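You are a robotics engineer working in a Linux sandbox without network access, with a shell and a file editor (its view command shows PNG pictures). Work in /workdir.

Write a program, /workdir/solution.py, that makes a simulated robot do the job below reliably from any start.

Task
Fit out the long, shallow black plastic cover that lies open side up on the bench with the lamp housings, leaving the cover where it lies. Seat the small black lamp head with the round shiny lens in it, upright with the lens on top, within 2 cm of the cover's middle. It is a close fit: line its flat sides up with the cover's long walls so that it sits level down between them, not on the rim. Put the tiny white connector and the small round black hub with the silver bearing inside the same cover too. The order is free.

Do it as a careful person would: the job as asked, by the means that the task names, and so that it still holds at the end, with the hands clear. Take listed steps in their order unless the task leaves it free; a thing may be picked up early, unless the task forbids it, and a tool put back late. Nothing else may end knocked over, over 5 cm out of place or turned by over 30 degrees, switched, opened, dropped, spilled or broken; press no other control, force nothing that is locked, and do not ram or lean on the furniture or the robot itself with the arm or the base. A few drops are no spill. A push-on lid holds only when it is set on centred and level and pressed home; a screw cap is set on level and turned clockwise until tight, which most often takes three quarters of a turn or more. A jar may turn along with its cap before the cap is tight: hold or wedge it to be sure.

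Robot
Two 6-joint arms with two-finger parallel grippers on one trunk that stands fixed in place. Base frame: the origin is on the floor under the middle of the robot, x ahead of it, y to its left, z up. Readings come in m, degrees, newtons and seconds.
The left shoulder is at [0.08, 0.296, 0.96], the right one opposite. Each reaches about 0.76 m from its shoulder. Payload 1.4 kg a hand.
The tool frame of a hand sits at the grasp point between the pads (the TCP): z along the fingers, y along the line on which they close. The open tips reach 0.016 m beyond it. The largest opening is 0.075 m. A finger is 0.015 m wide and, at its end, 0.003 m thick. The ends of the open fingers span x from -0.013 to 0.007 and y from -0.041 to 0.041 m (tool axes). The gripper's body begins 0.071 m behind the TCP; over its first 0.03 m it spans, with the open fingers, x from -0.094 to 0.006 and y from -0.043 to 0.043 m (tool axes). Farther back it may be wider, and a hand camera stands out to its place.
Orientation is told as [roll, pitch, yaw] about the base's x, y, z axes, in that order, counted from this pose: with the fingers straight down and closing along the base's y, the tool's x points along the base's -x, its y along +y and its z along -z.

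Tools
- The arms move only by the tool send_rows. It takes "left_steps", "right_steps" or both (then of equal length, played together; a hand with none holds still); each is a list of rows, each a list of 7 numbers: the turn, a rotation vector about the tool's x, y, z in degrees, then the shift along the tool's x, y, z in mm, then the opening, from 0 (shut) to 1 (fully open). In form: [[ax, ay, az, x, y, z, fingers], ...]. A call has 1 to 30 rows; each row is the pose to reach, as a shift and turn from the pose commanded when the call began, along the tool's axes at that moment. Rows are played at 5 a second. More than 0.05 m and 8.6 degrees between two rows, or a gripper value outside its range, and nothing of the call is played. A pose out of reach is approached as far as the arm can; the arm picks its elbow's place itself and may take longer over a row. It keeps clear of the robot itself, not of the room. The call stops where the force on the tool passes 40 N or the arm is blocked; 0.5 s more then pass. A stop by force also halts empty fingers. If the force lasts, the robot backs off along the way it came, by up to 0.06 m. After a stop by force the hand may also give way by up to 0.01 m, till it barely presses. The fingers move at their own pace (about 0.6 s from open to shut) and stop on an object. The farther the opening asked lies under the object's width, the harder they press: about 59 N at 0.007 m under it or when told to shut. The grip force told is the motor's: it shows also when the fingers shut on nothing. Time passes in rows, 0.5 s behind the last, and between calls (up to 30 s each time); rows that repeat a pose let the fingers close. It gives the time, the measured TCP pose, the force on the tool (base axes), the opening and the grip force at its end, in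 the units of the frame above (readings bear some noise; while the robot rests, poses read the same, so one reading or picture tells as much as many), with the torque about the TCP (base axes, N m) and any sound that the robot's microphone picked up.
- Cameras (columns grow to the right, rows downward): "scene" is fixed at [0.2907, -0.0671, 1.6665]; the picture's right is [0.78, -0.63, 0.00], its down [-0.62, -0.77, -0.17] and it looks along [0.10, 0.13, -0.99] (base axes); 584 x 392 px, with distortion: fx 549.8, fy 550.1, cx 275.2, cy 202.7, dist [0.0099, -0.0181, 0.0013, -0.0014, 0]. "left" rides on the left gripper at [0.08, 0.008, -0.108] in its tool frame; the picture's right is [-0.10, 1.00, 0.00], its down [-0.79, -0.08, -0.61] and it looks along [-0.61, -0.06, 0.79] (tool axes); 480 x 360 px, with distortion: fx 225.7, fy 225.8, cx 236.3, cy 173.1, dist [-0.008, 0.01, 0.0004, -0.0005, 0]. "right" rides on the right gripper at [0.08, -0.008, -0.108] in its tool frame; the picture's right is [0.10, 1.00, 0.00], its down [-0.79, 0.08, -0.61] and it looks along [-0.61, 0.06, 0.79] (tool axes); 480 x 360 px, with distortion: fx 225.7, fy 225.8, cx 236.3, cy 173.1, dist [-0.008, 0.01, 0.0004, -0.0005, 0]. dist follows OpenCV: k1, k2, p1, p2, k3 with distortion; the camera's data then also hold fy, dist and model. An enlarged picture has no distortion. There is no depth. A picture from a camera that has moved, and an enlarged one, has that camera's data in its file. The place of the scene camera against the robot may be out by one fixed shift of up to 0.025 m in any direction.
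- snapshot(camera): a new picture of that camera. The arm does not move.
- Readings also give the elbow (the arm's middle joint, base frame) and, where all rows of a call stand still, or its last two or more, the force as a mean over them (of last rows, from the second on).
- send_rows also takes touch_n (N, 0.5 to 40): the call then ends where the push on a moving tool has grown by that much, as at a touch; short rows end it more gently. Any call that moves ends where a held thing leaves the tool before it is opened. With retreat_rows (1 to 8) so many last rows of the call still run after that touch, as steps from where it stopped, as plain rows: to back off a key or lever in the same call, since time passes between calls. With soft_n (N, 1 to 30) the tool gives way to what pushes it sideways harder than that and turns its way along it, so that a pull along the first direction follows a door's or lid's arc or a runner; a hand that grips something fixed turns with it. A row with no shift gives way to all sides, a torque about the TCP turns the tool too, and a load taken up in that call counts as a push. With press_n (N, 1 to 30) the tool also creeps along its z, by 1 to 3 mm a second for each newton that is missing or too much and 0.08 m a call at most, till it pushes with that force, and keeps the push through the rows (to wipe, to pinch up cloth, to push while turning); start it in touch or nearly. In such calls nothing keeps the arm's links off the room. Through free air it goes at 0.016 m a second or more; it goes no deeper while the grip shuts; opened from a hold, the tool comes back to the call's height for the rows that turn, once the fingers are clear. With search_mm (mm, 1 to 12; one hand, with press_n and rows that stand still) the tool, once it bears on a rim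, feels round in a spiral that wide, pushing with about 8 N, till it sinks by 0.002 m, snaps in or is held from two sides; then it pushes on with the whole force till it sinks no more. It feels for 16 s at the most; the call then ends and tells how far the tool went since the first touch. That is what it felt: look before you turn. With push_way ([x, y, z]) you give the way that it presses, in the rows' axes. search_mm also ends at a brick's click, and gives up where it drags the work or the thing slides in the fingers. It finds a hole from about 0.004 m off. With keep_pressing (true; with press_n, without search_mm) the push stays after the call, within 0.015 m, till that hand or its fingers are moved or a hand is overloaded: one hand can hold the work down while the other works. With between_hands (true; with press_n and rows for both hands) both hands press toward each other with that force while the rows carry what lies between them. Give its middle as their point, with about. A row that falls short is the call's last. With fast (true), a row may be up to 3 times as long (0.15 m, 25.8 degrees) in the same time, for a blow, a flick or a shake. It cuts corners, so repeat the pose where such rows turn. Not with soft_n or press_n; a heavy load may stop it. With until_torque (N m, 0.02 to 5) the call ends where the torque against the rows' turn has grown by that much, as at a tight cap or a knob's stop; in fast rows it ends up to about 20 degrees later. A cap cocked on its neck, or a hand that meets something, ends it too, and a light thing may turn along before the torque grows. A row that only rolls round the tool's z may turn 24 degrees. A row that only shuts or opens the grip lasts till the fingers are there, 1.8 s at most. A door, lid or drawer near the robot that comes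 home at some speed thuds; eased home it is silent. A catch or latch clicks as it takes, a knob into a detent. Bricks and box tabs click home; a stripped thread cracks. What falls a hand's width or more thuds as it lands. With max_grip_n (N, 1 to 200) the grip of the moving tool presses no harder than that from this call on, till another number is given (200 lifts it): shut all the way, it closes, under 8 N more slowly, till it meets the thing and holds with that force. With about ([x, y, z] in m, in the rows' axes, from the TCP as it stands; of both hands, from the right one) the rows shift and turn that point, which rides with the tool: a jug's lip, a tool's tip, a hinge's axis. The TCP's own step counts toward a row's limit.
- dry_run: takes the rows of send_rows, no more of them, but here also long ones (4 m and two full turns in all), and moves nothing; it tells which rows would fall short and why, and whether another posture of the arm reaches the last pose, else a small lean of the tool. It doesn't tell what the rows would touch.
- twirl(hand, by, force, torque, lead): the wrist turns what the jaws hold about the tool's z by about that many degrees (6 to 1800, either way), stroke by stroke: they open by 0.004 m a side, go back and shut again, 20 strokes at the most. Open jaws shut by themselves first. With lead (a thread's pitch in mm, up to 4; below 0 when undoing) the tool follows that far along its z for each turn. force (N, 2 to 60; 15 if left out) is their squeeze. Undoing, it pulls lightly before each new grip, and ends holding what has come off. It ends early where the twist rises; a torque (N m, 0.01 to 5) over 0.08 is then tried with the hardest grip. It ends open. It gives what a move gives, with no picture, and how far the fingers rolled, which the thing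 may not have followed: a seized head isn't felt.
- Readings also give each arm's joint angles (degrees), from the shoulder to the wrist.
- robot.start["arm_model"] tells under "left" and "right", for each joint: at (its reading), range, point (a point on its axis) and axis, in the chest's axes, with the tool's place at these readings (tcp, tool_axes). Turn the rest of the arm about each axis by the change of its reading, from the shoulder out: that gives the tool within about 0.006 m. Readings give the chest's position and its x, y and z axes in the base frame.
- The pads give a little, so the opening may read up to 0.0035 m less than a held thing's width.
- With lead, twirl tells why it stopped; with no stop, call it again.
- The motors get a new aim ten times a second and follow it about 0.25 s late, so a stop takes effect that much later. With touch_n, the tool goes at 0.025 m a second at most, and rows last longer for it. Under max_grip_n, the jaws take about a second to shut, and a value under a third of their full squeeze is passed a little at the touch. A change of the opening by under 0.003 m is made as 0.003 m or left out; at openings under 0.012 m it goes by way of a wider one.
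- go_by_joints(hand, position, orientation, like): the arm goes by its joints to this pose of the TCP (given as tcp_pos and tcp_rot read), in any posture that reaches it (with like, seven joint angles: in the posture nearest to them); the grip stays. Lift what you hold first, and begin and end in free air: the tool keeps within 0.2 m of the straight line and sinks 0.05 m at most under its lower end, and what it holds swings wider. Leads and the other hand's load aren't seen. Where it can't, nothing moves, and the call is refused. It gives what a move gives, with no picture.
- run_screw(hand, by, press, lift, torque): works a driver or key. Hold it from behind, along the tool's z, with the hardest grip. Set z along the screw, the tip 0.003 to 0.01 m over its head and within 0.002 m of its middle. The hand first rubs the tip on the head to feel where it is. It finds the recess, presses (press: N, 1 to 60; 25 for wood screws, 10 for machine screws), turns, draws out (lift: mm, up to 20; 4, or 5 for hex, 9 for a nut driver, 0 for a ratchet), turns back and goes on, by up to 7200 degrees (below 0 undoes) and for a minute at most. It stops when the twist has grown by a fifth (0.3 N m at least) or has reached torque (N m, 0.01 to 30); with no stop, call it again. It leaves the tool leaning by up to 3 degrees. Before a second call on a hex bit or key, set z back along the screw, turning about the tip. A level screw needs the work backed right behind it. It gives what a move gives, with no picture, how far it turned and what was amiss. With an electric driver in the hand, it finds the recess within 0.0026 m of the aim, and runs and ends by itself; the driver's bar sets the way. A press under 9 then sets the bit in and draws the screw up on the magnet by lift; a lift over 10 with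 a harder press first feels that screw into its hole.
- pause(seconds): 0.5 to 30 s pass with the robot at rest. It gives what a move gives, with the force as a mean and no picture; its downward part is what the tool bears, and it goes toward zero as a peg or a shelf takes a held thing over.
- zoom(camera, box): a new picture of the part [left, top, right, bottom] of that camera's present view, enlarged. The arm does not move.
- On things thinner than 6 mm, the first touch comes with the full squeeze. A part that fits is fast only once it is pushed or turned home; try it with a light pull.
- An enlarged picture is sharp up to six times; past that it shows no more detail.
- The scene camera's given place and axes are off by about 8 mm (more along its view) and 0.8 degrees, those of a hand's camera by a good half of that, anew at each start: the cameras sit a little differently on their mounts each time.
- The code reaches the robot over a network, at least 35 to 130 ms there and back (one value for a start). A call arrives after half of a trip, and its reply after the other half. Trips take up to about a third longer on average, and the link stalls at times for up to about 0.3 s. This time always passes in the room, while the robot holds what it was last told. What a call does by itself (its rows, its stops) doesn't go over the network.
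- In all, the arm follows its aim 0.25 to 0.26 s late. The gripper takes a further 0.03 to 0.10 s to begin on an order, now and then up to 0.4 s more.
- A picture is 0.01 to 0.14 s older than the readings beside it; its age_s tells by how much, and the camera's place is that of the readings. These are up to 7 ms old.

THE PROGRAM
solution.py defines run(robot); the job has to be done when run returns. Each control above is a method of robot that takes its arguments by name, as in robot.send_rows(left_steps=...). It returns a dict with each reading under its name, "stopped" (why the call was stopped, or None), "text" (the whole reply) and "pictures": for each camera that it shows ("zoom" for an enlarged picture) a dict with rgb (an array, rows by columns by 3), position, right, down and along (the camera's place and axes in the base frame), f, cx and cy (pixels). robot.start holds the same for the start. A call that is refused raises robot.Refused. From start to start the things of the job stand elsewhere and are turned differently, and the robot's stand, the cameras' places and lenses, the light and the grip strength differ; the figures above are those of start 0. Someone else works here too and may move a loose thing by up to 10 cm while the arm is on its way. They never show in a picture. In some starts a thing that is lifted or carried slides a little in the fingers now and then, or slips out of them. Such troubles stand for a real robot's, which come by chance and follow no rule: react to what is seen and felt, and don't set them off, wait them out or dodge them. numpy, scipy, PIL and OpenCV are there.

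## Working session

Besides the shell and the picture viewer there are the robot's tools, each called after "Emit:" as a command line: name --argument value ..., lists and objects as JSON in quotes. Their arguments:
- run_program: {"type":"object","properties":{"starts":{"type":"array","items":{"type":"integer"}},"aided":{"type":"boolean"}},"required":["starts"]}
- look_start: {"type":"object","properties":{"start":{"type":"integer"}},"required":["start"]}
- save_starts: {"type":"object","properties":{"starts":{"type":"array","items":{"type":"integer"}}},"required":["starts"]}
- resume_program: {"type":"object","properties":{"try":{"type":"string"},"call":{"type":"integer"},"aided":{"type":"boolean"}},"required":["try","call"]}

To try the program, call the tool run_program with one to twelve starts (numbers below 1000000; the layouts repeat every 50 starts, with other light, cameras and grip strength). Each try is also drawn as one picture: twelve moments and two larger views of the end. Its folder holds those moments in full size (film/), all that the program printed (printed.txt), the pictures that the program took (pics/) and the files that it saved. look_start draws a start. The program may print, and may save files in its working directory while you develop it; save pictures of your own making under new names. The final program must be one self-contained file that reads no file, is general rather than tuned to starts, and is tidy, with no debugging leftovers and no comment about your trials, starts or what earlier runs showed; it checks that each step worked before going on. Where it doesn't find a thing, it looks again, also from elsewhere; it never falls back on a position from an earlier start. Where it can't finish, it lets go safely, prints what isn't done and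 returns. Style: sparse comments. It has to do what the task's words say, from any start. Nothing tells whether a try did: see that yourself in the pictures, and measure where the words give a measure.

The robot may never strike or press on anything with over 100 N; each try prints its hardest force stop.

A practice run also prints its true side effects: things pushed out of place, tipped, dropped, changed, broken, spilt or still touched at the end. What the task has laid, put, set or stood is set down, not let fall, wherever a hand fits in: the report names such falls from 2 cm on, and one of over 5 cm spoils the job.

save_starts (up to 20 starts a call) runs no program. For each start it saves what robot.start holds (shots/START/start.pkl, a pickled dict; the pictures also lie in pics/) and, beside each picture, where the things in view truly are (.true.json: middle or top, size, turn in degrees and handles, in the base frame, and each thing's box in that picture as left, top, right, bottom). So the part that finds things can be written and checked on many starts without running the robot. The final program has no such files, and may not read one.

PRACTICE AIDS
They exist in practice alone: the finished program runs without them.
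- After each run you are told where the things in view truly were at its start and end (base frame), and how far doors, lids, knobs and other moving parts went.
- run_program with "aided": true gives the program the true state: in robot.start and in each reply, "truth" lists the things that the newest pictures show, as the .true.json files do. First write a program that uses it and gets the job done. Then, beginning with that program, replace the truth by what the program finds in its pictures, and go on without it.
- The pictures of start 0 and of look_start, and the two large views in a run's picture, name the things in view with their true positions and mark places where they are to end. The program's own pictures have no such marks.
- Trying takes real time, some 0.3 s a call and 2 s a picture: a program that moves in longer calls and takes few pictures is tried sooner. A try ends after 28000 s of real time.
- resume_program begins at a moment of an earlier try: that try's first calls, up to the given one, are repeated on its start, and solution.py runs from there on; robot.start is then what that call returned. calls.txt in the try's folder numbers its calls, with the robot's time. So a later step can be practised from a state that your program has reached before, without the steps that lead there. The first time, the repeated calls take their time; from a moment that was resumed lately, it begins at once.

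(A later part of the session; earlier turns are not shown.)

```bash
cd /workdir; cat src/a_geometry.py src/b_shapes.py src/c_vision.py
```

```text
"""Seats the lamp head in the open cover and puts the hub and the connector in beside it.

The scene camera maps the bench and finds the parts. A hand camera finds its own true
pose in that map from the bench's speckle, and steers the hand by what it sees.
"""
from collections import namedtuple
from contextlib import contextmanager
from copy import copy
from functools import cached_property

import cv2
import numpy as np
from scipy.spatial import ConvexHull
from scipy.spatial.transform import Rotation

MM = 0.001
DEG = np.pi / 180
BENCH = 0.75
FLOOR, RIB, RING, RIM = 3 * MM, 13 * MM, 17 * MM, 22 * MM
FULL_OPENING = 75 * MM
SIDE = {"left": 1, "right": -1}


class Setback(Exception):
    """A step did not go as planned: look again and plan anew."""


# ---------------------------------------------------------------- geometry

def pose(rotation=None, position=(0, 0, 0)):
    T = np.eye(4)
    if rotation is not None:
        T[:3, :3] = rotation
    T[:3, 3] = position
    return T


def turn(vector):
    return Rotation.from_rotvec(vector).as_matrix()


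def turn_between(A, B):
    """Rotation vector from pose A to pose B, in base axes."""
    return Rotation.from_matrix(B[:3, :3] @ A[:3, :3].T).as_rotvec()


def inverse(T):
    return np.linalg.inv(T)


def apply(T, points):
    return np.asarray(points) @ T[:3, :3].T + T[:3, 3]


def shifted(T, shift):
    return pose(T[:3, :3], T[:3, 3] + shift)


def raised(T, height):
    return shifted(T, (0, 0, height))


def nudged(T, twists):
    """T turned about its own origin and shifted by each twist (turn, shift), in base axes."""
    twists = np.asarray(twists)
    out = np.tile(np.eye(4), twists.shape[:-1] + (1, 1))
    out[..., :3, :3] = turn(twists[..., :3]) @ T[:3, :3]
    out[..., :3, 3] = T[:3, 3] + twists[..., 3:]
    return out


def between(A, B, share):
    return nudged(A, share * np.r_[turn_between(A, B), B[:3, 3] - A[:3, 3]])


def upright(x, y, yaw, z=BENCH):
    return pose(turn([0, 0, yaw]), (x, y, z))


def yaw_of(T):
    return np.arctan2(T[1, 0] - T[0, 1], T[0, 0] + T[1, 1])


def tilt_of(T):
    return np.arccos(np.clip(T[2, 2], -1, 1))


def wrapped(angle, period=2 * np.pi):
    return (angle + period / 2) % period - period / 2


def distance(A, B):
    return np.linalg.norm(A[:3, 3] - B[:3, 3])


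def first(pair):
    return pair[0]


def second(pair):
    return pair[1]


def skew(v):
    return np.cross(np.eye(3), v)


def spread(tilt=0.0, yaw=0.0, across=0.0, height=0.0):
    """Covariance of a twist, from standard deviations in degrees and mm."""
    return np.diag(np.square([tilt * DEG, tilt * DEG, yaw * DEG, across * MM, across * MM, height * MM]))


def recentred(cov, arm):
    """The same uncertainty told about a point that lies `arm` away."""
    A = np.eye(6)
    A[3:, :3] = -skew(arm)
    return A @ cov @ A.T


FINGERS_DOWN = np.diag([-1.0, 1.0, -1.0])


def tool_pose(position, heading, lean, roll=0.0):
    """The fingers point down, leaning by `lean` toward `heading`, and close across that."""
    return pose(Rotation.from_euler("xyz", [roll, -lean, heading]).as_matrix() @ FINGERS_DOWN, position)


def angles_of(T):
    return Rotation.from_matrix(T[:3, :3] @ FINGERS_DOWN).as_euler("xyz")


# ---------------------------------------------------------------- arm kinematics

SHOULDER_OFFSET, UPPER_ARM, FOREARM, WRIST = 0.02, 0.264, 0.2522, 0.074
TCP_FROM_WRIST = np.array([0.044, 0.0, 0.1663])


def arm_base(hand):
    return np.array([0.06, 0.3 * SIDE[hand], 0.96])


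def joints_for(hand, T):
    """Azimuth, shoulder, elbow, wrist pitch, swing and roll for a tool pose, and the arm's span."""
    wrist = T[:3, 3] - T[:3, :3] @ TCP_FROM_WRIST - arm_base(hand)
    azimuth = np.arctan2(wrist[1], wrist[0])
    local = turn([0, 0, -azimuth]) @ T[:3, :3] @ FINGERS_DOWN
    pitch, swing, roll = Rotation.from_matrix(local).as_euler("YXZ")
    out = np.hypot(wrist[0], wrist[1]) - SHOULDER_OFFSET + WRIST * np.sin(pitch)
    up = wrist[2] + WRIST * np.cos(pitch)
    span = np.hypot(out, up)
    at_shoulder = np.arccos(np.clip((UPPER_ARM**2 + span**2 - FOREARM**2) / (2 * UPPER_ARM * span), -1, 1))
    at_elbow = np.arccos(np.clip((UPPER_ARM**2 + FOREARM**2 - span**2) / (2 * UPPER_ARM * FOREARM), -1, 1))
    shoulder, elbow = np.arctan2(up, out) + at_shoulder, np.pi - at_elbow
    return np.array([azimuth, shoulder, elbow, pitch + shoulder - elbow, swing, roll]), span


def pose_for(hand, joints):
    azimuth, shoulder, elbow, bend, swing, roll = joints
    pitch = bend - shoulder + elbow
    out = UPPER_ARM * np.cos(shoulder) + FOREARM * np.cos(shoulder - elbow) - WRIST * np.sin(pitch)
    up = UPPER_ARM * np.sin(shoulder) + FOREARM * np.sin(shoulder - elbow) - WRIST * np.cos(pitch)
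    about = turn([0, 0, azimuth])
    R = about @ Rotation.from_euler("YXZ", [pitch, swing, roll]).as_matrix() @ FINGERS_DOWN
    return pose(R, arm_base(hand) + about @ [out + SHOULDER_OFFSET, 0, up] + R @ TCP_FROM_WRIST)


def strain(hand, T):
    """0 for an easy posture, 1 at the edge of what the arm does well, more beyond it."""
    (_, _, elbow, bend, swing, roll), span = joints_for(hand, T)
    return max(0.0, (span - 0.46) / 0.04, (elbow / DEG - 135) / 18, (bend / DEG + 4) / 12,
               (abs(swing) / DEG - 35) / 30, (abs(roll) / DEG - 60) / 48)


# ---------------------------------------------------------------- shapes (in mm)

def circle(radius, x=0.0, n=16):
    a = np.arange(n) * 2 * np.pi / n
    return np.c_[x + radius * np.cos(a), radius * np.sin(a)]


def oblong(half_x, half_y, corner=0.0, n=2, x=0.0):
    """A rectangle whose corners are cut (n = 2) or rounded (n > 2)."""
    quarters = enumerate([(1, 1), (-1, 1), (-1, -1), (1, -1)])
    return np.array([(x + sx * (half_x - corner) + corner * np.cos(a), sy * (half_y - corner) + corner * np.sin(a))
                     for k, (sx, sy) in quarters for a in (k + np.linspace(0, 1, n)) * np.pi / 2])


def at_height(outline, z):
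    return np.c_[outline, np.full(len(outline), z)]


# An edge's sign is 1 where its inside is lighter, -1 where it is darker. It counts only
# while the cosine between its normal and the way to the camera is in the range `seen`.
Edge = namedtuple("Edge", "start end sign normal seen", defaults=(0, (0, 0, 0), (-1, 1)))


def loop(outline, z, sign=0, seen=(-2, 2)):
    points = at_height(outline, z)
    return [Edge(a, b, sign, (0, 0, 1), seen) for a, b in zip(points, np.roll(points, -1, 0))]


def contours(outline, low, high):
    """The upright edges of a regular prism, which count only where they are its silhouette."""
    corners = zip(at_height(outline, low), at_height(outline, high))
    sides = np.roll(outline, -1, 0) - outline
    sides /= np.linalg.norm(sides, axis=1, keepdims=True)
    normals, limit = at_height(np.roll(sides, 1, 0) - sides, 0), np.sin(np.pi / len(outline))
    return [Edge(a, b, 0, n / np.linalg.norm(n), (-limit, limit)) for (a, b), n in zip(corners, normals)]


def prism(outline, low, high):
    return np.r_[at_height(outline, low), at_height(outline, high)]


class Shape:
    """Edges to match in a picture, and convex solids that hide what lies behind them."""

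    def __init__(self, edges, solids, piece=14, white=False):
        self.white = white
        cut = []
        for edge in edges:
            length = np.linalg.norm(edge.end - edge.start)
            if length > 0.5:
                points = np.linspace(edge.start, edge.end, max(1, round(length / piece)) + 1) * MM
                cut += [((p, q), *edge[2:]) for p, q in zip(points, points[1:])]
        self.edges, self.signs, self.normals, self.seen = (np.array([part[k] for part in cut]) for k in range(4))
        self.solids = [points * MM for points in solids]
        self.faces = [np.unique(ConvexHull(points).equations.round(6), axis=0) for points in self.solids]

    def hides(self, T, points, eye):
        points, eye = apply(inverse(T), points), apply(inverse(T), eye)
        rays = (eye - points) / np.linalg.norm(eye - points, axis=1, keepdims=True)
        hidden = np.zeros(len(points), bool)
        for faces in self.faces:
            rate = rays @ faces[:, :3].T + 1e-12
            meet = -(points @ faces[:, :3].T + faces[:, 3] + 0.2 * MM) / rate
            hidden |= np.where(rate < 0, meet, 0).max(1) < np.where(rate > 0, meet, np.inf).min(1)
        return hidden


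FROM_ABOVE = (0.3, 2)


def cover_shape():
    outer, inner = oblong(100, 35, 21, 4), oblong(97, 32, 18, 4)
    ring, post, rib = circle(20, 60), circle(4.8, -70, 8), oblong(50, 1, x=-15)
    edges = (loop(outer, 21.3) + loop(oblong(97.5, 32.5, 18.5, 4), 21.7, -1) + loop(ring, 17, 1)
             + loop(circle(16, 60), 17, -1) + loop(post, 18, 1) + loop(rib, 13, 1))
    walls = [prism(np.array([outer[k], outer[k - 1], inner[k - 1], inner[k]]), 0, 20.5) for k in range(len(outer))]
    return Shape(edges, walls + [prism(ring, 0, 17), prism(post, 0, 18)])


def lamp_shape():
    body, ends, bezel = oblong(27.9, 27.9, 4.9), oblong(23, 23), circle(25, n=20)
    edges = (loop(ends, 0) + loop(body, 5) + contours(body, 5, 45) * 2 + loop(body, 45) + loop(bezel, 56)
             + contours(bezel, 50, 56) + loop(circle(20.6, n=20), 51.5, 1, FROM_ABOVE))
    return Shape(edges, [np.r_[prism(body, 5, 45), prism(ends, 0, 50)]])


def hub_shape():
    flange, body, bearing = circle(20), circle(15.3), circle(11)
    sides = contours(flange, 0, 7.5) + contours(body, 7.5, 22) + contours(bearing, 22, 28.7)
    edges = (loop(flange, 0, -1) + loop(flange, 7.5) + loop(body, 22) + loop(bearing, 28.7)
             + (sides + loop(bearing, 28.7, 1, FROM_ABOVE)) * 2)
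    return Shape(edges, [prism(flange, 0, 7.5), prism(body, 0, 22), prism(bearing, 0, 28.7)])


def connector_shape():
    return Shape([], [prism(oblong(8.5, 6), 0, 6)])


def hand_shape(opening):
    edges, solids = [], []
    for side in (-1, 1):
        def point(thickness, z, x=6.0):
            return np.array([x, side * (opening / MM / 2 + thickness), z])
        outline = [point(0.3, -14), point(0, 15.5), point(1.8, 15.5), point(6.2, -10.8), point(23.2, -52.8)]
        edges += [Edge(a, b) for a, b in zip(outline, outline[1:])] + [Edge(outline[1], outline[2])] * 3
        solids.append(np.array(outline + [point(0, -53), point(0, 15.5, -3), point(0, -53, -75), point(23, -53, -75)]))
    return Shape(edges, solids + [prism(oblong(50, opening / MM / 2 + 30, x=-44), -100, -53)], piece=9)


SHAPES = {"cover": cover_shape(), "lamp": lamp_shape(), "hub": hub_shape(), "connector": connector_shape()}
CONNECTOR_ON_SIDE = prism(oblong(8.5, 3), 0, 12) * MM


# ---------------------------------------------------------------- pictures

def blurred(image, sigma):
    return cv2.GaussianBlur(image, (0, 0), sigma)


def disc(radius):
    return cv2.getStructuringElement(cv2.MORPH_ELLIPSE, (2 * int(radius) + 1,) * 2)


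class View:
    """A picture without distortion, and the pose of the camera that took it."""

    def __init__(self, rgb, f, centre, T, times=1):
        self.rgb, self.f, self.centre, self.T = rgb.astype(np.float32), f, np.asarray(centre), T
        self.size, self.times = rgb.shape[1::-1], times
        self.light = np.log(self.rgb @ np.full(3, 1 / 3, np.float32) + 8)
        self.doubt = spread()
        self.slopes = {}

    @classmethod
    def of(cls, picture):
        axes = Rotation.from_matrix(np.c_[picture["right"], picture["down"], picture["along"]]).as_matrix()
        rgb, f, cx, cy = picture["rgb"], picture["f"], picture["cx"] - 0.5, picture["cy"] - 0.5
        if "dist" in picture:
            lens, ideal = (np.array([[f, 0, cx], [0, fy, cy], [0, 0, 1]]) for fy in (picture.get("fy", f), f))
            maps = cv2.initUndistortRectifyMap(lens, np.array(picture["dist"], float), None, ideal,
                                               rgb.shape[1::-1], cv2.CV_32FC1)
            rgb = cv2.remap(rgb, *maps, cv2.INTER_CUBIC, borderMode=cv2.BORDER_REPLICATE)
        return cls(rgb, f, (cx, cy), pose(axes, picture["position"]))

    @property
    def eye(self):
        return self.T[:3, 3]

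    def project(self, points):
        local = apply(inverse(self.T), points)
        return local[..., :2] / np.maximum(local[..., 2:], 0.01) * self.f + self.centre

    def shows(self, points, margin=2):
        pixels = self.project(points)
        return np.all((pixels > margin) & (pixels < np.subtract(self.size, 1 + margin)), axis=-1)

    def rays(self, pixels):
        return np.insert((pixels - self.centre) / self.f, 2, 1, axis=-1) @ self.T[:3, :3].T

    def on_level(self, pixels, z):
        rays = self.rays(pixels)
        return self.eye + rays * (z - self.eye[2]) / np.minimum(rays[..., 2:], -1e-3)

    def homography(self, z):
        """From (x, y) on the level plane at height z to pixels."""
        back = inverse(self.T)[:3]
        lens = np.array([[self.f, 0, self.centre[0]], [0, self.f, self.centre[1]], [0, 0, 1]])
        return lens @ np.c_[back[:, 0], back[:, 1], back[:, 2] * z + back[:, 3]]

    @cached_property
    def whiteness(self):
        """Like the light, but less for what is yellowish, such as the bench's wood."""
        red, _, blue = cv2.split(np.log(self.rgb + 8))
        return blue - 2.5 * np.maximum(red - blue, 0)

    def slope(self, sigma, white):
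        sigma = 0.7 * 1.5 ** int(np.clip(round(np.log(sigma / 0.7) / np.log(1.5)), 0, 6))
        if (sigma, white) not in self.slopes:
            soft = blurred(self.whiteness if white else self.light, sigma)
            parts = [cv2.Sobel(soft, -1, *order, scale=sigma / 8) for order in ((1, 0), (0, 1))]
            self.slopes[sigma, white] = cv2.merge(parts)
        return self.slopes[sigma, white]

    def silhouette(self, shape, T):
        mask = np.zeros(self.size[::-1], np.uint8)
        for solid in shape.solids:
            cv2.fillConvexPoly(mask, cv2.convexHull(self.project(apply(T, solid)).round().astype(np.int32)), 1)
        return mask


def tints(rgb):
    """How much more blue than yellow, and more green than red, a colour is."""
    red, green, blue = cv2.split(np.log(rgb + 8))
    return blue - (red + green) / 2, green - red


def zoom(robot, camera, box):
    return View.of(robot.zoom(camera=camera, box=[int(v) for v in box])["pictures"]["zoom"])


def close_up(robot, camera, view, shape, T, margin):
    """An enlarged picture of a thing that `view` shows, or the view itself if there is no gain."""
    pixels = view.project(apply(T, np.concatenate(shape.solids)))
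    pad = margin * view.f / distance(view.T, T)
    ends = np.array([pixels.min(0) - pad, pixels.max(0) + pad]) / view.times
    size = np.array(view.size) / view.times
    half = np.maximum((ends[1] - ends[0]) / size, 1 / 6).max() * size / 2
    if half[0] > 0.48 * size[0]:
        return view
    middle = np.clip(ends.mean(0), half, size - half)
    near = zoom(robot, camera, [*(middle - half), *(middle + half)])
    near.T, near.doubt = view.T, view.doubt
    return near


def stitched(whole, tiles, times):
    """One sharp picture from enlarged parts, each brought to the exposure of the whole."""
    size, f, centre = np.multiply(whole.size, times), whole.f * times, (whole.centre + 0.5) * times - 0.5
    coarse = cv2.resize(whole.rgb, size)
    total, weight = coarse * 1e-3, np.full(size[::-1], 1e-3, np.float32)
    for tile in tiles:
        scale = f / tile.f
        corner = centre - scale * tile.centre
        low = np.maximum(corner, 0).astype(int)
        high = np.minimum(corner + scale * np.array(tile.size), size).astype(int)
        region = np.s_[low[1]:high[1], low[0]:high[0]]
        inset = cv2.distanceTransform(np.pad(np.ones(np.subtract(tile.size[::-1], 4), np.uint8), 2), cv2.DIST_L2, 3)
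        part, share = (cv2.warpAffine(image, np.c_[scale * np.eye(2), corner - low], high - low)
                       for image in (tile.rgb, inset))
        usable = (share > 2) & (part[..., 1] < 200) & (coarse[region][..., 1] < 200)
        gain = (coarse[region][..., 1][usable].sum() + 1) / (part[..., 1][usable].sum() + 1)
        burnt = part.max(2, keepdims=True) > 245
        total[region] += np.where(burnt, np.maximum(part * gain, coarse[region]), part * gain) * share[..., None]
        weight[region] += share
    return View(total / weight[..., None], f, centre, whole.T, times)


def mosaic(robot, camera, times):
    whole = View.of(robot.snapshot(camera=camera)["pictures"][camera])
    size = np.array(whole.size)
    part = size * 1.07 / times
    corners = [(size - part) * (i, j) / (times - 1) for j in range(times) for i in range(times)]
    return stitched(whole, [zoom(robot, camera, [*corner, *(corner + part)]) for corner in corners], times)


class Raster:
    """A top-down grid over the space in front of the robot."""

    def __init__(self, cell):
        self.cell, self.origin = cell, np.array([0.16, -0.5])
        self.size = (round(0.8 / cell), round(1.2 / cell))
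        self.to_metres = np.array([[cell, 0, self.origin[0]], [0, cell, self.origin[1]], [0, 0, 1]])

    def index(self, points):
        return (np.asarray(points)[..., :2] - self.origin) / self.cell

    def position(self, index):
        return self.origin + np.asarray(index) * self.cell

    def read(self, image, points):
        index = np.clip(self.index(points).round().astype(int), 0, np.subtract(self.size, 1))
        return image[index[..., 1], index[..., 0]]

    def rectify(self, view, image, z, outside=None):
        border = {"borderMode": cv2.BORDER_REPLICATE} if outside is None else {"borderValue": outside}
        return cv2.warpPerspective(image, view.homography(z) @ self.to_metres, self.size,
                                   flags=cv2.INTER_LINEAR | cv2.WARP_INVERSE_MAP, **border)

    def smooth(self, view, image, z):
        pixels_per_cell = self.cell * view.f / (view.eye[2] - z)
        return self.rectify(view, blurred(image, max(0.5, 0.4 * pixels_per_cell)), z)

    def seen(self, view, z):
        return self.project(view, np.ones(view.size[::-1], np.uint8), z)

    def project(self, view, mask, z):
        """The cells at height z that fall on a picture's mask."""
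        u, v = np.arange(view.size[0]), np.arange(view.size[1])[:, None]
        right, down, along = view.T[2, :3]
        falling = (u - view.centre[0]) * right + (v - view.centre[1]) * down + view.f * along < -0.1 * view.f
        return self.rectify(view, (mask & falling).astype(np.uint8), z, outside=0) > 0

    def outline(self, T, outline):
        mask = np.zeros(self.size[::-1], np.uint8)
        corners = self.index(apply(T, at_height(outline, 0) * MM))
        return cv2.fillConvexPoly(mask, corners.round().astype(np.int32), 1) > 0


FINE, COARSE = Raster(0.8 * MM), Raster(2 * MM)


# ---------------------------------------------------------------- matching shapes

def light_outline(view, corners, T):
    """The edges of a convex white thing as this view sees them: its silhouette."""
    order = cv2.convexHull(view.project(apply(T, corners)).astype(np.float32), clockwise=True, returnPoints=False)
    points = corners[order.ravel()] / MM
    return Shape([Edge(a, b, 1) for a, b in zip(points, np.roll(points, -1, 0))], [], piece=3, white=True)


def visible_edges(view, shape, T, others=()):
    middles = apply(T, shape.edges.mean(1))
    rays, along = apply(inverse(T), view.eye) - shape.edges.mean(1), shape.edges[:, 1] - shape.edges[:, 0]
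    facing = np.sum(rays * shape.normals, 1) * np.linalg.norm(along, axis=1) / np.linalg.norm(np.cross(rays, along), axis=1)
    visible = view.shows(middles, 5) & (shape.seen[:, 0] <= facing) & (facing <= shape.seen[:, 1])
    for other, where in [(shape, T), *others]:
        visible &= ~other.hides(where, middles, view.eye)
    return visible


def edge_scores(view, shape, visible, poses, blur):
    """For each pose, how clearly the picture shows the shape's edges there (up to 1)."""
    edges, signs = shape.edges[visible], shape.signs[visible]
    local = (inverse(view.T) @ poses)[:, :3].astype(np.float32)
    x, y, z = (local @ np.insert(edges.reshape(-1, 3), 3, 1, axis=1).T.astype(np.float32)).transpose(1, 0, 2)
    u, v = x / z * float(view.f) + float(view.centre[0]), y / z * float(view.f) + float(view.centre[1])
    run_u, run_v = u[:, 1::2] - u[:, ::2], v[:, 1::2] - v[:, ::2]
    slope = view.slope(blur * view.f / np.linalg.norm(poses[0, :3, 3] - view.eye), shape.white)
    found = sum(cv2.remap(slope, u[:, ::2] + share * run_u, v[:, ::2] + share * run_v, cv2.INTER_LINEAR)
                for share in (0.1, 0.3, 0.5, 0.7, 0.9)) / 5
    lengths = np.hypot(run_u, run_v) + 1e-6
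    across = (found[..., 0] * run_v - found[..., 1] * run_u) / lengths
    contrast = np.where(signs == 0, np.abs(across), across * signs)
    return (contrast / (np.abs(contrast) + (0.15 if shape.white else 0.04))) @ lengths[0] / (lengths[0].sum() + 1e-9)


def search(score, T, cov, trust=150):
    """The likeliest pose near T and its score, by sampling that narrows down from the covariance."""
    random = np.random.default_rng(0)
    values, axes = np.linalg.eigh(cov)
    basis = (axes * np.sqrt(np.abs(values)))[:, values > 1e-10]
    best, scatter = np.zeros(basis.shape[1]), np.eye(basis.shape[1]) * 1.5
    for count, blur in [(300, 1.5), (150, 1.5), (150, 1.0), (100, 1.0), (80, 1.0), (80, 0.7)] + [(60, 0.7)] * 4:
        trials = np.r_[[best], random.multivariate_normal(best, scatter, count * len(best))]
        scores = score(nudged(T, trials @ basis.T), blur * MM)
        order = np.argsort(0.5 * np.square(trials).sum(1) - trust * scores)
        best, elite = trials[order[0]], trials[order[:6 * len(best)]]
        scatter = (elite - best).T @ (elite - best) / len(elite) + 0.05 * scatter
    return nudged(T, basis @ best), scores[order[0]]


def match(view, shape, T, cov, others):
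    visible = visible_edges(view, shape, T, others)
    if visible.sum() < 10:
        return T, 0.0
    return search(lambda poses, blur: edge_scores(view, shape, visible, poses, blur), T, cov)


def fit(view, name, T, cov, others=()):
    """The thing's pose in the view, and its score; 0 where too little of it shows."""
    if name != "connector":
        return match(view, SHAPES[name], T, cov, others)
    flat = match(view, light_outline(view, SHAPES[name].solids[0], T), T, cov, others)
    if flat[1] > 0.6:
        return flat
    T, score = match(view, light_outline(view, CONNECTOR_ON_SIDE, T), T, cov, others)
    return max(flat, (T, score - 0.05), key=second)


# ---------------------------------------------------------------- finding things

def peaks(image, count, radius):
    image = image.astype(np.float32)
    for _ in range(count):
        _, value, _, where = cv2.minMaxLoc(image)
        if value <= 0:
            return
        yield where
        cv2.circle(image, where, int(radius), 0, -1)


def mean_over(image, mask):
    return cv2.filter2D(image, -1, mask.astype(np.float32) / mask.sum())


def light_discs(view, z, radius, area):
    """Places where a light disc of that radius lies in a dark ring."""
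    x, y = np.mgrid[-16:17, -16:17] * COARSE.cell
    r, angle = np.hypot(x, y), np.arctan2(x, y)
    light = COARSE.smooth(view, view.light, z)
    sectors = [abs(wrapped(angle - k * np.pi / 2)) < np.pi / 4 for k in range(4)]
    steps = [mean_over(light, sector & (r < radius - MM) & (r > radius / 3))
             - mean_over(light, sector & (abs(r - radius - 4 * MM) < 2 * MM)) for sector in sectors]
    return [COARSE.position(p) for p in peaks((np.mean(steps, 0) + np.min(steps, 0)) * area, 3, 10)]


def white_specks(view, area):
    """Places where a white thing about a centimetre wide lies on something darker."""
    white = cv2.morphologyEx(FINE.smooth(view, np.exp(view.whiteness), BENCH + 5 * MM), cv2.MORPH_CLOSE, disc(2))
    small, large = (cv2.morphologyEx(white, cv2.MORPH_OPEN, disc(radius)) for radius in (4, 11))
    standing_out = blurred(cv2.resize(small - large, COARSE.size, interpolation=cv2.INTER_AREA), 2)
    return [COARSE.position(p) for p in peaks(standing_out * area, 3, 8)]


def bluish_oblongs(view, half_x, half_y, area, band=12 * MM):
    """Places and turns at which an oblong is bluer than a band on each of its sides."""
    blueness = tints(COARSE.smooth(view, view.rgb, BENCH + 15 * MM))[0]
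    image = blurred(np.clip(blueness - np.median(blueness[area]), 0, 0.1), 1)[::2, ::2]
    cell = 2 * COARSE.cell
    reach = int(np.hypot(half_x + band, half_y + band) / cell)
    y, x = np.mgrid[-reach:reach + 1, -reach:reach + 1] * cell
    yaws, scores = np.arange(48) * np.pi / 48, []
    for yaw in yaws:
        u, v = x * np.cos(yaw) + y * np.sin(yaw), y * np.cos(yaw) - x * np.sin(yaw)
        inside = (abs(u) < half_x) & (abs(v) < half_y)
        around = (abs(u) < half_x + band) & (abs(v) < half_y + band) & ~inside
        sides = np.array([mean_over(image, around & side) for side in (u > half_x, u < -half_x, v > half_y, v < -half_y)])
        scores.append(mean_over(image, inside) - (sides.mean(0) + sides.max(0)) / 2)
    best = np.argmax(scores, 0)
    return [(COARSE.position(2 * np.array(p)), yaws[best[p[1], p[0]]])
            for p in peaks(np.max(scores, 0) * area[::2, ::2], 3, half_y / cell)]


def guesses(view, name, area):
    """Rough poses at which the thing may lie."""
    if name == "cover":
        return [upright(*xy, yaw + flip) for xy, yaw in bluish_oblongs(view, 99 * MM, 35 * MM, area) for flip in (0, np.pi)]
    if name == "connector":
        return [upright(*xy, yaw * DEG) for xy in white_specks(view, area) for yaw in range(0, 180, 30)]
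    if name == "hub":
        return [upright(*xy, 0) for xy in light_discs(view, BENCH + 29 * MM, 11 * MM, area)]
    return [upright(*xy, yaw * DEG) for xy in light_discs(view, BENCH + 52 * MM, 20.6 * MM, area) for yaw in (0, 30, 60)]
```

```bash
cd /workdir; cat src/d_bench.py src/e_arm.py src/f_scene.py
```

```text
# ---------------------------------------------------------------- the bench

def grown(mask, radius):
    return cv2.dilate(mask.astype(np.uint8), disc(radius)) > 0


def shrunk(mask, radius):
    return ~grown(~mask, radius)


def blobs(mask):
    """The connected parts of a mask, largest first."""
    count, labels, stats, _ = cv2.connectedComponentsWithStats(mask.astype(np.uint8), connectivity=4)
    return [labels == k + 1 for k in np.argsort(-stats[1:, cv2.CC_STAT_AREA])[:min(count - 1, 8)]]


def hull(mask):
    points = cv2.findNonZero(mask.astype(np.uint8))
    return cv2.fillConvexPoly(np.zeros(mask.shape, np.uint8), cv2.convexHull(points), 1) > 0


def gaps_to(mask):
    return cv2.distanceTransform((~mask).astype(np.uint8), cv2.DIST_L2, 5).clip(0, 500) * COARSE.cell


def borders(light, seen, middle):
    """The mat's longest straight border and the two square to it: the cells inside each, and its length."""
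    cells = np.stack(np.meshgrid(*map(np.arange, COARSE.size)), -1) - middle
    slope = np.dstack(np.gradient(blurred(light, 1))[::-1])
    steep = seen & (np.linalg.norm(slope, axis=2) > 0.07)
    points, rising = cells[steep], slope[steep] / np.linalg.norm(slope[steep], axis=1, keepdims=True)
    normals, offsets = circle(1, n=720), np.arange(20, 300)
    votes = np.array([np.histogram(points[rising @ normal > 0.95] @ normal, offsets)[0] for normal in normals])
    lengths = votes.max(1)
    ways = [max((lengths.argmax() + quarter + np.arange(-3, 4)) % 720, key=lengths.take) for quarter in (0, 180, -180)]
    return [(cells @ normals[k] < offsets[votes[k].argmax()], lengths[k] * COARSE.cell) for k in ways]


class Bench:
    """The mat as the scene camera shows it: its extent, its speckle and what stands on it."""

    def __init__(self, view):
        light = FINE.smooth(view, view.light, BENCH)
        self.speckle = light - blurred(light, 16)
        grain = cv2.resize(np.abs(blurred(light, 1.3) - blurred(light, 5)), COARSE.size, interpolation=cv2.INTER_AREA)
        grainy = cv2.medianBlur((grain > 0.012).astype(np.uint8), 13) > 0
        self.seen = shrunk(COARSE.seen(view, BENCH), 1)
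        colour = blurred(COARSE.smooth(view, view.rgb, BENCH), 1.2)
        channels = [*tints(colour), np.log(colour.mean(2) + 8)]
        dark = channels[2] < np.percentile(channels[2][self.seen & grainy], 60)
        blue, green, light = (c - np.median(c[self.seen & grainy & dark]) for c in channels)
        plain = (abs(blue) < 0.1) & (abs(green) < 0.07) & (light < 0.8) & self.seen
        mats = blobs(shrunk(plain & grainy, 5))
        if not mats:
            raise Setback("the bench's mat is not in view")
        lines = borders(np.minimum(light, 1.2), self.seen, np.argwhere(mats[0]).mean(0)[::-1])
        surely, likely = (np.all([inside | (length < least) for inside, length in lines], 0) for least in (0.22, 0.06))
        self.mat = hull(grown(mats[0] & surely, 7) & plain) & surely
        cardboard = grown(shrunk((green < -0.22) & self.seen, 4), 18)
        self.outskirts = grown(self.mat, 70) & grown(likely, 15) & ~cardboard
        self.coloured = grown(shrunk(((abs(blue) > 0.2) | (abs(green) > 0.15)) & self.mat & self.seen, 2), 3)
        self.usable = self.mat & self.seen

    def leave_out(self, mask):
        self.usable = shrunk(self.mat & self.seen & ~self.coloured & ~mask, 1)

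    def render(self, view):
        """The speckle as this view should show it, and where that is known."""
        big = np.array([[3, 0, 1], [0, 3, 1], [0, 0, 1]]) @ view.homography(BENCH)
        picture = cv2.warpPerspective(self.speckle, big @ FINE.to_metres, (3 * view.size[0], 3 * view.size[1]))
        known = cv2.warpPerspective(self.usable.astype(np.uint8), view.homography(BENCH) @ COARSE.to_metres, view.size)
        pixels = np.stack(np.meshgrid(*map(np.arange, view.size)), -1)
        steep = (pixels - view.centre) @ view.T[2, :2] / view.f + view.T[2, 2] < -0.2
        return cv2.resize(picture, view.size, interpolation=cv2.INTER_AREA), (known > 0) & steep


def detail(image, mask):
    weight = mask.astype(np.float32)
    fine, broad = (blurred(image * weight, sigma) / (blurred(weight, sigma) + 1e-3) for sigma in (1.0, 5.0))
    return (fine - broad) * weight


def matched_patches(view, bench, hidden, reach, half=14):
    """Points of the mat, and the pixels at which the view shows them."""
    expected, known = bench.render(view)
    known &= ~hidden
    expected, picture = detail(expected, known), detail(view.light, known if reach < 12 else ~hidden)
    picture = np.pad(picture, reach)
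    filled = cv2.blur(known.astype(np.float32), (2 * half + 1,) * 2)[half:-half:10, half:-half:10] > 0.7
    spots = np.argwhere(filled) * 10 + half
    here, there = [], []
    for y, x in spots[::1 + len(spots) // 200]:
        window = picture[y - half:y + half + 1 + 2 * reach, x - half:x + half + 1 + 2 * reach]
        match = cv2.matchTemplate(window, expected[y - half:y + half + 1, x - half:x + half + 1], cv2.TM_CCOEFF_NORMED)
        _, top, _, (i, j) = cv2.minMaxLoc(match)
        if top > 0.55 and 0 < min(i, j) and max(i, j) < 2 * reach:
            before, after = match[[j, j - 1], [i - 1, i]], match[[j, j + 1], [i + 1, i]]
            here.append((x, y))
            there.append(np.array([x + i, y + j]) - reach + (before - after) / (2 * (before + after - 2 * top) - 1e-9))
    return view.on_level(np.reshape(here, (-1, 2)), BENCH), np.reshape(there, (-1, 2))


def locate(view, bench, hidden):
    """Corrects the view's pose and doubt by the mat's speckle. Tells whether that worked."""
    prior, doubt, twist = view.T, view.doubt, np.zeros(6)
    stiffness, random = np.linalg.inv(doubt), np.random.default_rng(0)
    unsure = np.sqrt(doubt[:3, :3].trace() + doubt[3:, 3:].trace() / 0.2**2) * view.f
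    for reach in ((50, 16, 6, 4) if unsure > 16 else (26, 8, 4) if unsure > 6 else (11, 4)):
        points, pixels = matched_patches(view, bench, hidden, reach)
        if len(points) < 12:
            break
        noise = max(1.0, reach / 14)
        now = view.project(points)
        moved = [apply(inverse(T), points) for T in nudged(prior, twist + 1e-5 * np.eye(6))]
        slopes = np.stack([p[:, :2] / p[:, 2:] * view.f + view.centre - now for p in moved], -1) / 1e-5
        wanted = pixels - now + slopes @ twist

        def solve(chosen, noise=noise, slopes=slopes, wanted=wanted):
            J, r = slopes[chosen].reshape(-1, 6) / noise, wanted[chosen].ravel() / noise
            cov = np.linalg.inv(J.T @ J + stiffness)
            x = cov @ J.T @ r
            return x, cov, np.linalg.norm(slopes @ x - wanted, axis=1) < 1.5 * noise

        agree = max((solve(random.choice(len(points), 4))[2] for _ in range(150 if reach > 6 else 20)), key=np.sum)
        for _ in range(3):
            twist, cov, agree = solve(agree)
        if agree.sum() < max(12, 0.25 * len(points)):
            break
        view.T = nudged(prior, twist)
    else:
        view.doubt = cov + spread(tilt=0.15, yaw=0.15, across=0.3, height=0.3)
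        return True
    view.T = prior
    return False


class Housings:
    """Where the tall dark-blue lamp housings stand, or may stand unseen behind one."""

    def __init__(self):
        self.blue, self.clear = (np.zeros(COARSE.size[::-1], bool) for _ in range(2))

    @property
    def mask(self):
        mask = self.blue & ~self.clear
        return mask & grown(shrunk(mask, 9), 15)

    def add(self, view, bench, hidden):
        size = np.array(view.size) // view.times
        blueness = blurred(tints(cv2.resize(view.rgb, size, interpolation=cv2.INTER_AREA))[0], 1.2)
        on_mat = COARSE.seen(view, BENCH) & bench.usable
        blueness -= np.median(COARSE.rectify(view, cv2.resize(blueness, view.size), BENCH)[on_mat]) if on_mat.any() else 0
        free = ~cv2.resize(hidden.astype(np.uint8), size).astype(bool)
        shapes = np.zeros(size[::-1], bool)
        for blob in blobs(shrunk((blueness > 0.14) & free, 2)):
            if (blueness[blob] > 0.22).sum() > 100:
                shapes |= hull(grown(blob, 3))
        shapes = cv2.resize(shapes.astype(np.uint8), view.size) > 0
        self.blue |= COARSE.project(view, shapes, BENCH + 5 * MM)
        self.clear |= shrunk(COARSE.project(view, ~shapes & ~hidden, BENCH + 5 * MM), 2)


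# ---------------------------------------------------------------- the arms

BRISK, SLOW, GENTLE = 28 * MM, 14 * MM, 5 * MM
# The height of the fingertips on a part, its width, the range of openings that is a sound grip on it,
# the opening before it is taken, how much wider the jaws go to let go of it, and their force.
Grip = namedtuple("Grip", "tips width sound opening release force")
GRIPS = {"lamp": Grip(26 * MM, 56 * MM, (54 * MM, 57.3 * MM), 75 * MM, 12 * MM, 40),
         "hub": Grip(14.5 * MM, 31 * MM, (27.5 * MM, 34 * MM), 52 * MM, 13 * MM, 30),
         "connector": Grip(0.0, 12 * MM, (4 * MM, 19 * MM), 24 * MM, 8 * MM, 10)}


def steps_along(path, pace, angle=6 * DEG):
    for A, B in zip(path, path[1:]):
        count = int(max(distance(A, B) / pace, np.linalg.norm(turn_between(A, B)) / angle)) + 1
        yield from (between(A, B, k / count) for k in range(1, count + 1))


class Arm:
    """Moves one hand to poses in the bench's map, whatever its motors read."""

    def __init__(self, robot, hand):
        self.robot, self.hand = robot, hand
        self.take_reading(robot.start)
        self.command = self.read
        self.mount = self.mount_as_read = inverse(self.read) @ View.of(robot.start["pictures"][hand]).T
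        self.twist, self.offset = np.eye(3), np.zeros(3)
        self.doubt = spread(tilt=3.5, yaw=3.5, across=14, height=12)
        # Each joint's command must lead by its sag, and by its friction in the way that it moves.
        self.sag, self.way = np.zeros(6), np.zeros(6)
        self.friction = np.array([0.2, 0.8, 0.35, 0.18, 0.18, 0.18]) * DEG
        self.jaws = 1.0
        self.load = self.grip = None

    def take_reading(self, reply):
        roll, pitch, yaw = np.radians(reply[self.hand + "_tcp_rot"])
        self.read = tool_pose(reply[self.hand + "_tcp_pos"], yaw, -pitch, roll)
        self.opening = reply[self.hand + "_opening"]

    @property
    def pose(self):
        return pose(self.read[:3, :3] @ self.twist, self.read[:3, 3] + self.offset)

    def as_read(self, T):
        return pose(T[:3, :3] @ self.twist.T, T[:3, 3] - self.offset)

    def joints(self, T):
        return joints_for(self.hand, T)[0]

    def strain(self, T):
        return strain(self.hand, self.as_read(T))

    def station(self, azimuth, heading=0.0, lean=25 * DEG):
        """A pose high above everything on the bench."""
        position = arm_base(self.hand) + [0.3 * np.cos(azimuth), 0.3 * np.sin(azimuth), 0.06]
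        return tool_pose(position, azimuth + heading, lean)

    def azimuth_of(self, T):
        x, y, _ = T[:3, 3] - arm_base(self.hand)
        return np.arctan2(y, x)

    def send(self, commands, **options):
        for first in range(0, len(commands), 30):
            batch = commands[first:first + 30]
            moves = [inverse(self.command) @ T for T in batch]
            rows = [[*Rotation.from_matrix(M[:3, :3]).as_rotvec(degrees=True).tolist(), *(M[:3, 3] / MM).tolist(),
                     float(self.jaws)] for M in moves]
            before = self.read
            reply = self.robot.send_rows(**{self.hand + "_steps": rows}, **options)
            self.take_reading(reply)
            way, angle = distance(before, self.read) / MM, np.linalg.norm(turn_between(before, self.read)) / DEG
            slip, drift = 0.2 + way / 200 + angle / 40, 1 + way / 30 + angle / 15
            self.doubt = self.doubt + spread(tilt=slip, yaw=slip, across=drift, height=0.7 * drift)
            self.command = self.read if reply["stopped"] else batch[-1]
            self.check_grip()
            if reply["stopped"]:
                raise Setback(f"the {self.hand} arm stopped: {reply['stopped']}")

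    def check_grip(self):
        if self.load and self.opening < 0.6 * GRIPS[self.load].sound[0]:
            lost, self.load = self.load, None
            raise Setback(f"the {lost} is not in the hand")

    def follow(self, path, pace=SLOW, free=True):
        """Runs through the poses. Moves in free air also teach the joints' sag and friction."""
        start = anchor = self.joints(self.read)
        lead, commands = self.joints(self.command) - start, [self.command]
        for T in steps_along([self.read] + [self.as_read(T) for T in path], pace):
            q = self.joints(T)
            moving = abs(q - anchor) > 0.08 * DEG
            self.way, anchor = np.where(moving, np.sign(q - anchor), self.way), np.where(moving, q, anchor)
            lead = np.where(moving, self.sag + self.way * self.friction, lead)
            commands.append(pose_for(self.hand, q + lead))
        self.send(list(steps_along(commands, 48 * MM, 8 * DEG)) + commands[-1:])
        if free:
            short = np.clip(q - self.joints(self.read), -0.8 * DEG, 0.8 * DEG) * (abs(anchor - start) > 0.5 * DEG)
            self.sag += 0.4 * short
            self.friction[:2] = np.clip(self.friction + 0.15 * self.way * short, 0.1 * DEG, 1.2 * DEG)[:2]

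    def trim(self, point, shift):
        """Moves a point of the hand a little sideways by the wrist alone, which sticks least."""
        q = self.joints(self.command)
        here, *there = (apply(pose_for(self.hand, q + 1e-3 * dq), point)[:2] for dq in [0, *np.eye(6)[3:5]])
        step = np.r_[0, 0, 0, np.linalg.solve(np.transpose(there - here) / 1e-3, shift[:2]), 0]
        way = np.where(abs(step) > 0.1 * DEG, np.sign(step), self.way)
        self.send([pose_for(self.hand, q + step + (way - self.way) * self.friction)] * 2)
        self.way = way

    def relax(self):
        """Stops pressing on whatever the hand touches, without moving."""
        self.way = np.zeros(6)
        self.send([pose_for(self.hand, self.joints(self.read) + self.sag)] * 2)

    def set_jaws(self, opening, **options):
        self.jaws = np.clip(opening / FULL_OPENING, 0, 1)
        self.send([self.command] * 5, **options)

    def swing_to(self, azimuth):
        here = self.azimuth_of(self.pose)
        count = int(abs(azimuth - here) / (15 * DEG)) + 2
        self.follow([self.station(a) for a in np.linspace(here, azimuth, count)], BRISK)

    def park(self):
        """From a pose that is clear of the things, out of the scene camera's way."""
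        aside = SIDE[self.hand] * 45 * DEG
        self.swing_to(aside)
        self.command = self.as_read(self.station(aside))
        reply = self.robot.go_by_joints(hand=self.hand, position=self.command[:3, 3].tolist(),
                                        orientation=np.degrees(angles_of(self.command)).tolist())
        self.take_reading(reply)

    def calibrate(self):
        """Finds how the camera sits on the hand from how it sees the fingers."""
        shots = []
        for opening in (0.0, FULL_OPENING / 2, FULL_OPENING):
            self.set_jaws(opening)
            view, shape = zoom(self.robot, self.hand, [125, 115, 355, 287]), hand_shape(self.opening)
            view.T = self.mount
            shots.append((view, shape, view.shows(shape.edges.mean(1), 5)))
        hand, score = search(lambda poses, blur: np.mean([edge_scores(*shot, poses, blur) for shot in shots], 0),
                             pose(), spread(tilt=0.2, yaw=0.2, across=4.5, height=4.5), trust=300)
        self.mount = inverse(hand) @ self.mount
        return score

    def in_the_way(self):
        parts = [(hand_shape(self.opening), self.pose)]
        return parts + [(SHAPES[self.load], self.pose @ self.grip)] if self.load else parts

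    def hidden_in(self, view, things=()):
        """The pixels of a hand picture that show the hand, its load or one of the things."""
        return grown(sum(view.silhouette(*part) for part in [*self.in_the_way(), *things]) > 0, 5)

    def look(self, bench, things):
        """A hand picture with its true pose; that pose also corrects the hand's own."""
        for _ in range(4):
            view = View.of(self.robot.snapshot(camera=self.hand)["pictures"][self.hand])
            if distance(view.T, self.read @ self.mount_as_read) < 2.5 * MM:
                break
            self.take_reading(self.robot.pause(seconds=1))
        view.T = self.pose @ self.mount
        arm = view.eye - self.pose[:3, 3]
        view.doubt = recentred(self.doubt, arm)
        if locate(view, bench, self.hidden_in(view, things)):
            self.correct(view.T @ inverse(self.mount))
            self.doubt = recentred(view.doubt, -arm)
        return view

    def correct(self, T):
        self.twist, self.offset = self.read[:3, :3].T @ T[:3, :3], T[:3, 3] - self.read[:3, 3]


# ---------------------------------------------------------------- the scene

PARTS = ("connector", "hub", "lamp")
HEIGHT = {"connector": 6 * MM, "hub": 29 * MM, "lamp": 56 * MM}
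ROUGHLY = {"cover": spread(yaw=2, across=3), "lamp": spread(yaw=10, across=2),
           "hub": spread(across=2), "connector": spread(yaw=12, across=1.5)}
NEARLY = {"cover": spread(yaw=1, across=2), "lamp": spread(yaw=2, across=2),
          "hub": spread(across=2), "connector": spread(yaw=4, across=1.5, height=1)}
CONVINCING = {"cover": 0.45, "lamp": 0.48, "hub": 0.44, "connector": 0.42}
PLAIN = {"cover": 0.72, "lamp": 0.68, "hub": 0.55, "connector": 0.42}


def askew(name, tilt, height):
    """The uncertainty of a thing that may lie tilted, while the place of its top is known."""
    return recentred(spread(tilt=tilt, height=height), np.array([0, 0, -HEIGHT[name]]))


def lean_by_lens(y):
    """The tilt of the lamp head on the rib against a wall, from how far aside its lens is."""
    return (abs(y) - 3.7 * MM) / (44 * MM)


class Scene:
    """What lies where, in the scene camera's map."""

    def __init__(self, robot):
        self.robot, self.things, self.housings = robot, {}, Housings()
        self.bench = self.camera_rise = None
        self.homes, self.mishaps, self.level_enough = {}, [], 6 * DEG

    def shapes(self, but=None):
        return [(SHAPES[name], T) for name, T in self.things.items() if name != but]

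    def in_cover(self, T):
        return inverse(self.things["cover"]) @ T

    def is_inside(self, T):
        return "cover" in self.things and np.all(abs(self.in_cover(T)[:2, 3]) < (95 * MM, 30 * MM))

    def overhang(self, side):
        """The share of the cover's one long half that juts over the mat's edge, where a load would tip it."""
        points = [(x, side * y, 0) for x in (-80, -40, 0, 40, 80) for y in (10, 20, 30)]
        return 1 - COARSE.read(self.bench.mat, apply(self.things["cover"], np.multiply(points, MM))).mean()

    def settled(self, name, T):
        """How a part comes to lie that is let go at T in the cover."""
        x, y, _ = self.in_cover(T)[:3, 3]
        if name == "hub" and x < 30 * MM:
            # It is too wide for the floor beside the rib, and leans on it.
            return self.things["cover"] @ pose(turn([-np.sign(y) * 18 * DEG, 0, 0]), (x, np.sign(y) * 11 * MM, 10 * MM))
        if name == "lamp" and abs(y) < 22 * MM:
            lean = np.clip(lean_by_lens(y), 4 * DEG, 20 * DEG)
            level = upright(x, np.sign(y) * (4 * MM - lean * 9 * MM), yaw_of(self.in_cover(T)), RIB)
            return self.things["cover"] @ nudged(level, (-np.sign(y) * lean, 0, 0, 0, 0, 0))
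        return raised(T, BENCH + {"connector": FLOOR, "hub": RING, "lamp": RIB}[name] - T[2, 3])

    def is_done(self, name):
        if name not in self.things or not self.is_inside(self.things[name]):
            return False
        T = self.in_cover(self.things[name])
        x, y, z = T[:3, 3]
        if name == "lamp":
            square = abs(wrapped(yaw_of(T), np.pi / 2)) < 7 * DEG
            tilts = tilt_of(T), lean_by_lens(apply(T, (0, 0, 53 * MM))[1])
            level = max(tilts[0], np.mean(tilts)) < self.level_enough
            return abs(x) < 16 * MM and abs(y) < 7 * MM and 8 * MM < z < 18.5 * MM and level and square
        # Until the lamp head is in, the others have to leave room for it.
        lamp_is_in = "lamp" in self.things and self.is_inside(self.things["lamp"])
        if name == "hub":
            return z < 21 * MM and abs(y) < 17 * MM and (lamp_is_in or not -37 * MM < x < 54 * MM)
        return z < 10 * MM and (lamp_is_in or abs(y) > 8 * MM or not -34 * MM < x < 48 * MM)

    def is_loose(self, name):
        """Whether a part lies in or on the cover, where it need not be level."""
        return name != "cover" and "cover" in self.things and np.all(
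            abs(self.in_cover(self.things[name])[:2, 3]) < np.add((100 * MM, 35 * MM), GRIPS[name].width / 2 - 3 * MM))

    def leeway(self, name, times=1):
        """How far a thing may be from where it was last seen."""
        cov = NEARLY[name] + spread(across=3 * (times - 1))
        return cov + askew(name, 2 * times, 1.5) + spread(tilt=2) if self.is_loose(name) else cov

    def update(self, view, name, hidden=()):
        """Looks for a thing where it was last, and all over the bench unless it is plainly there."""
        T, score = self.things.get(name), 0.0
        if T is not None:
            start = T if self.is_loose(name) else upright(*T[:2, 3], yaw_of(T))
            T, score = fit(view, name, start, self.leeway(name), self.shapes(but=name))
            if score < CONVINCING[name] and self.is_screened(view, name):
                return
            del self.things[name]
        if score < PLAIN[name]:
            found = self.find(view, name, hidden)
            if found[1] > score + 0.03 or score < CONVINCING[name]:
                T, score = found
        if score >= CONVINCING[name]:
            self.things[name] = T

    def update_cover(self, view):
        """What lies in the cover has gone wherever the cover went."""
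        contents = [name for name in PARTS if name in self.things and self.is_inside(self.things[name])]
        before = self.things.get("cover")
        self.update(view, "cover")
        if contents and "cover" in self.things:
            move = self.things["cover"] @ inverse(before)
            if abs(yaw_of(move)) < np.pi / 2:
                self.things.update({name: move @ self.things[name] for name in contents})

    def find(self, view, name, hidden):
        """Looks for a thing on the mat as far as that is known, and then on the rest of the bench."""
        free = COARSE.seen(view, BENCH)
        if name != "cover":
            for shape, T in [*self.shapes(but="cover"), *hidden]:
                free &= ~grown(COARSE.project(view, view.silhouette(shape, T) > 0, BENCH + HEIGHT[name]), 1)
        near = grown(self.bench.mat, 35 if name == "cover" else 15)
        for area, caution in ((near, 0.0), (self.bench.outskirts & ~near, 0.12)):
            if (area & free).any():
                found = [fit(view, name, *self.supposed(view, name, T), [*self.shapes(), *hidden])
                         for T in guesses(view, name, area & free)]
                T, score = max(found, key=second, default=(None, 0.0))
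                if score > CONVINCING[name] + caution:
                    return T, score
        return None, 0.0

    def supposed(self, view, name, T):
        """The pose and doubt from which to fit a thing that seems to stand at T."""
        ray = np.r_[0, 0, 0, (T[:3, 3] - view.eye) / (view.eye[2] - BENCH)]
        if self.camera_rise is None:
            return T, ROUGHLY[name] + np.outer(ray, ray) * (20 * MM) ** 2
        if name == "cover" or not self.is_inside(T):
            return T, ROUGHLY[name]
        return self.settled(name, shifted(T, -ray[3:] * (FLOOR if name == "connector" else RIB))), ROUGHLY[name] + askew(name, 8, 2)

    def missing(self):
        return [name for name in SHAPES if name not in self.things]

    def survey(self):
        view = mosaic(self.robot, "scene", 3)
        if self.camera_rise is None:
            # The cover's known size tells how high the camera truly hangs.
            self.bench = Bench(view)
            self.update(view, "cover")
            self.camera_rise = BENCH - self.things["cover"][2, 3] if self.things else 0.0
        view.T = raised(view.T, self.camera_rise)
        self.bench = Bench(view)
        self.update_cover(view)
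        for name in PARTS[::-1]:
            self.update(view, name)
        covered = sum((view.silhouette(*part) for part in self.shapes()), np.zeros(view.size[::-1], np.uint8))
        self.bench.leave_out(grown(COARSE.project(view, covered > 0, BENCH), 2))
        self.housings.add(view, self.bench, covered > 0)

    def is_screened(self, view, name):
        """Whether a small part that has been put in may be out of this view's sight."""
        if name not in ("hub", "connector") or not self.is_done(name):
            return False
        corners = apply(self.things[name], SHAPES[name].solids[-1])
        hidden = [shape.hides(T, corners, view.eye) for shape, T in self.shapes(but=name)]
        return np.any(hidden) or not view.shows(corners).all()
```

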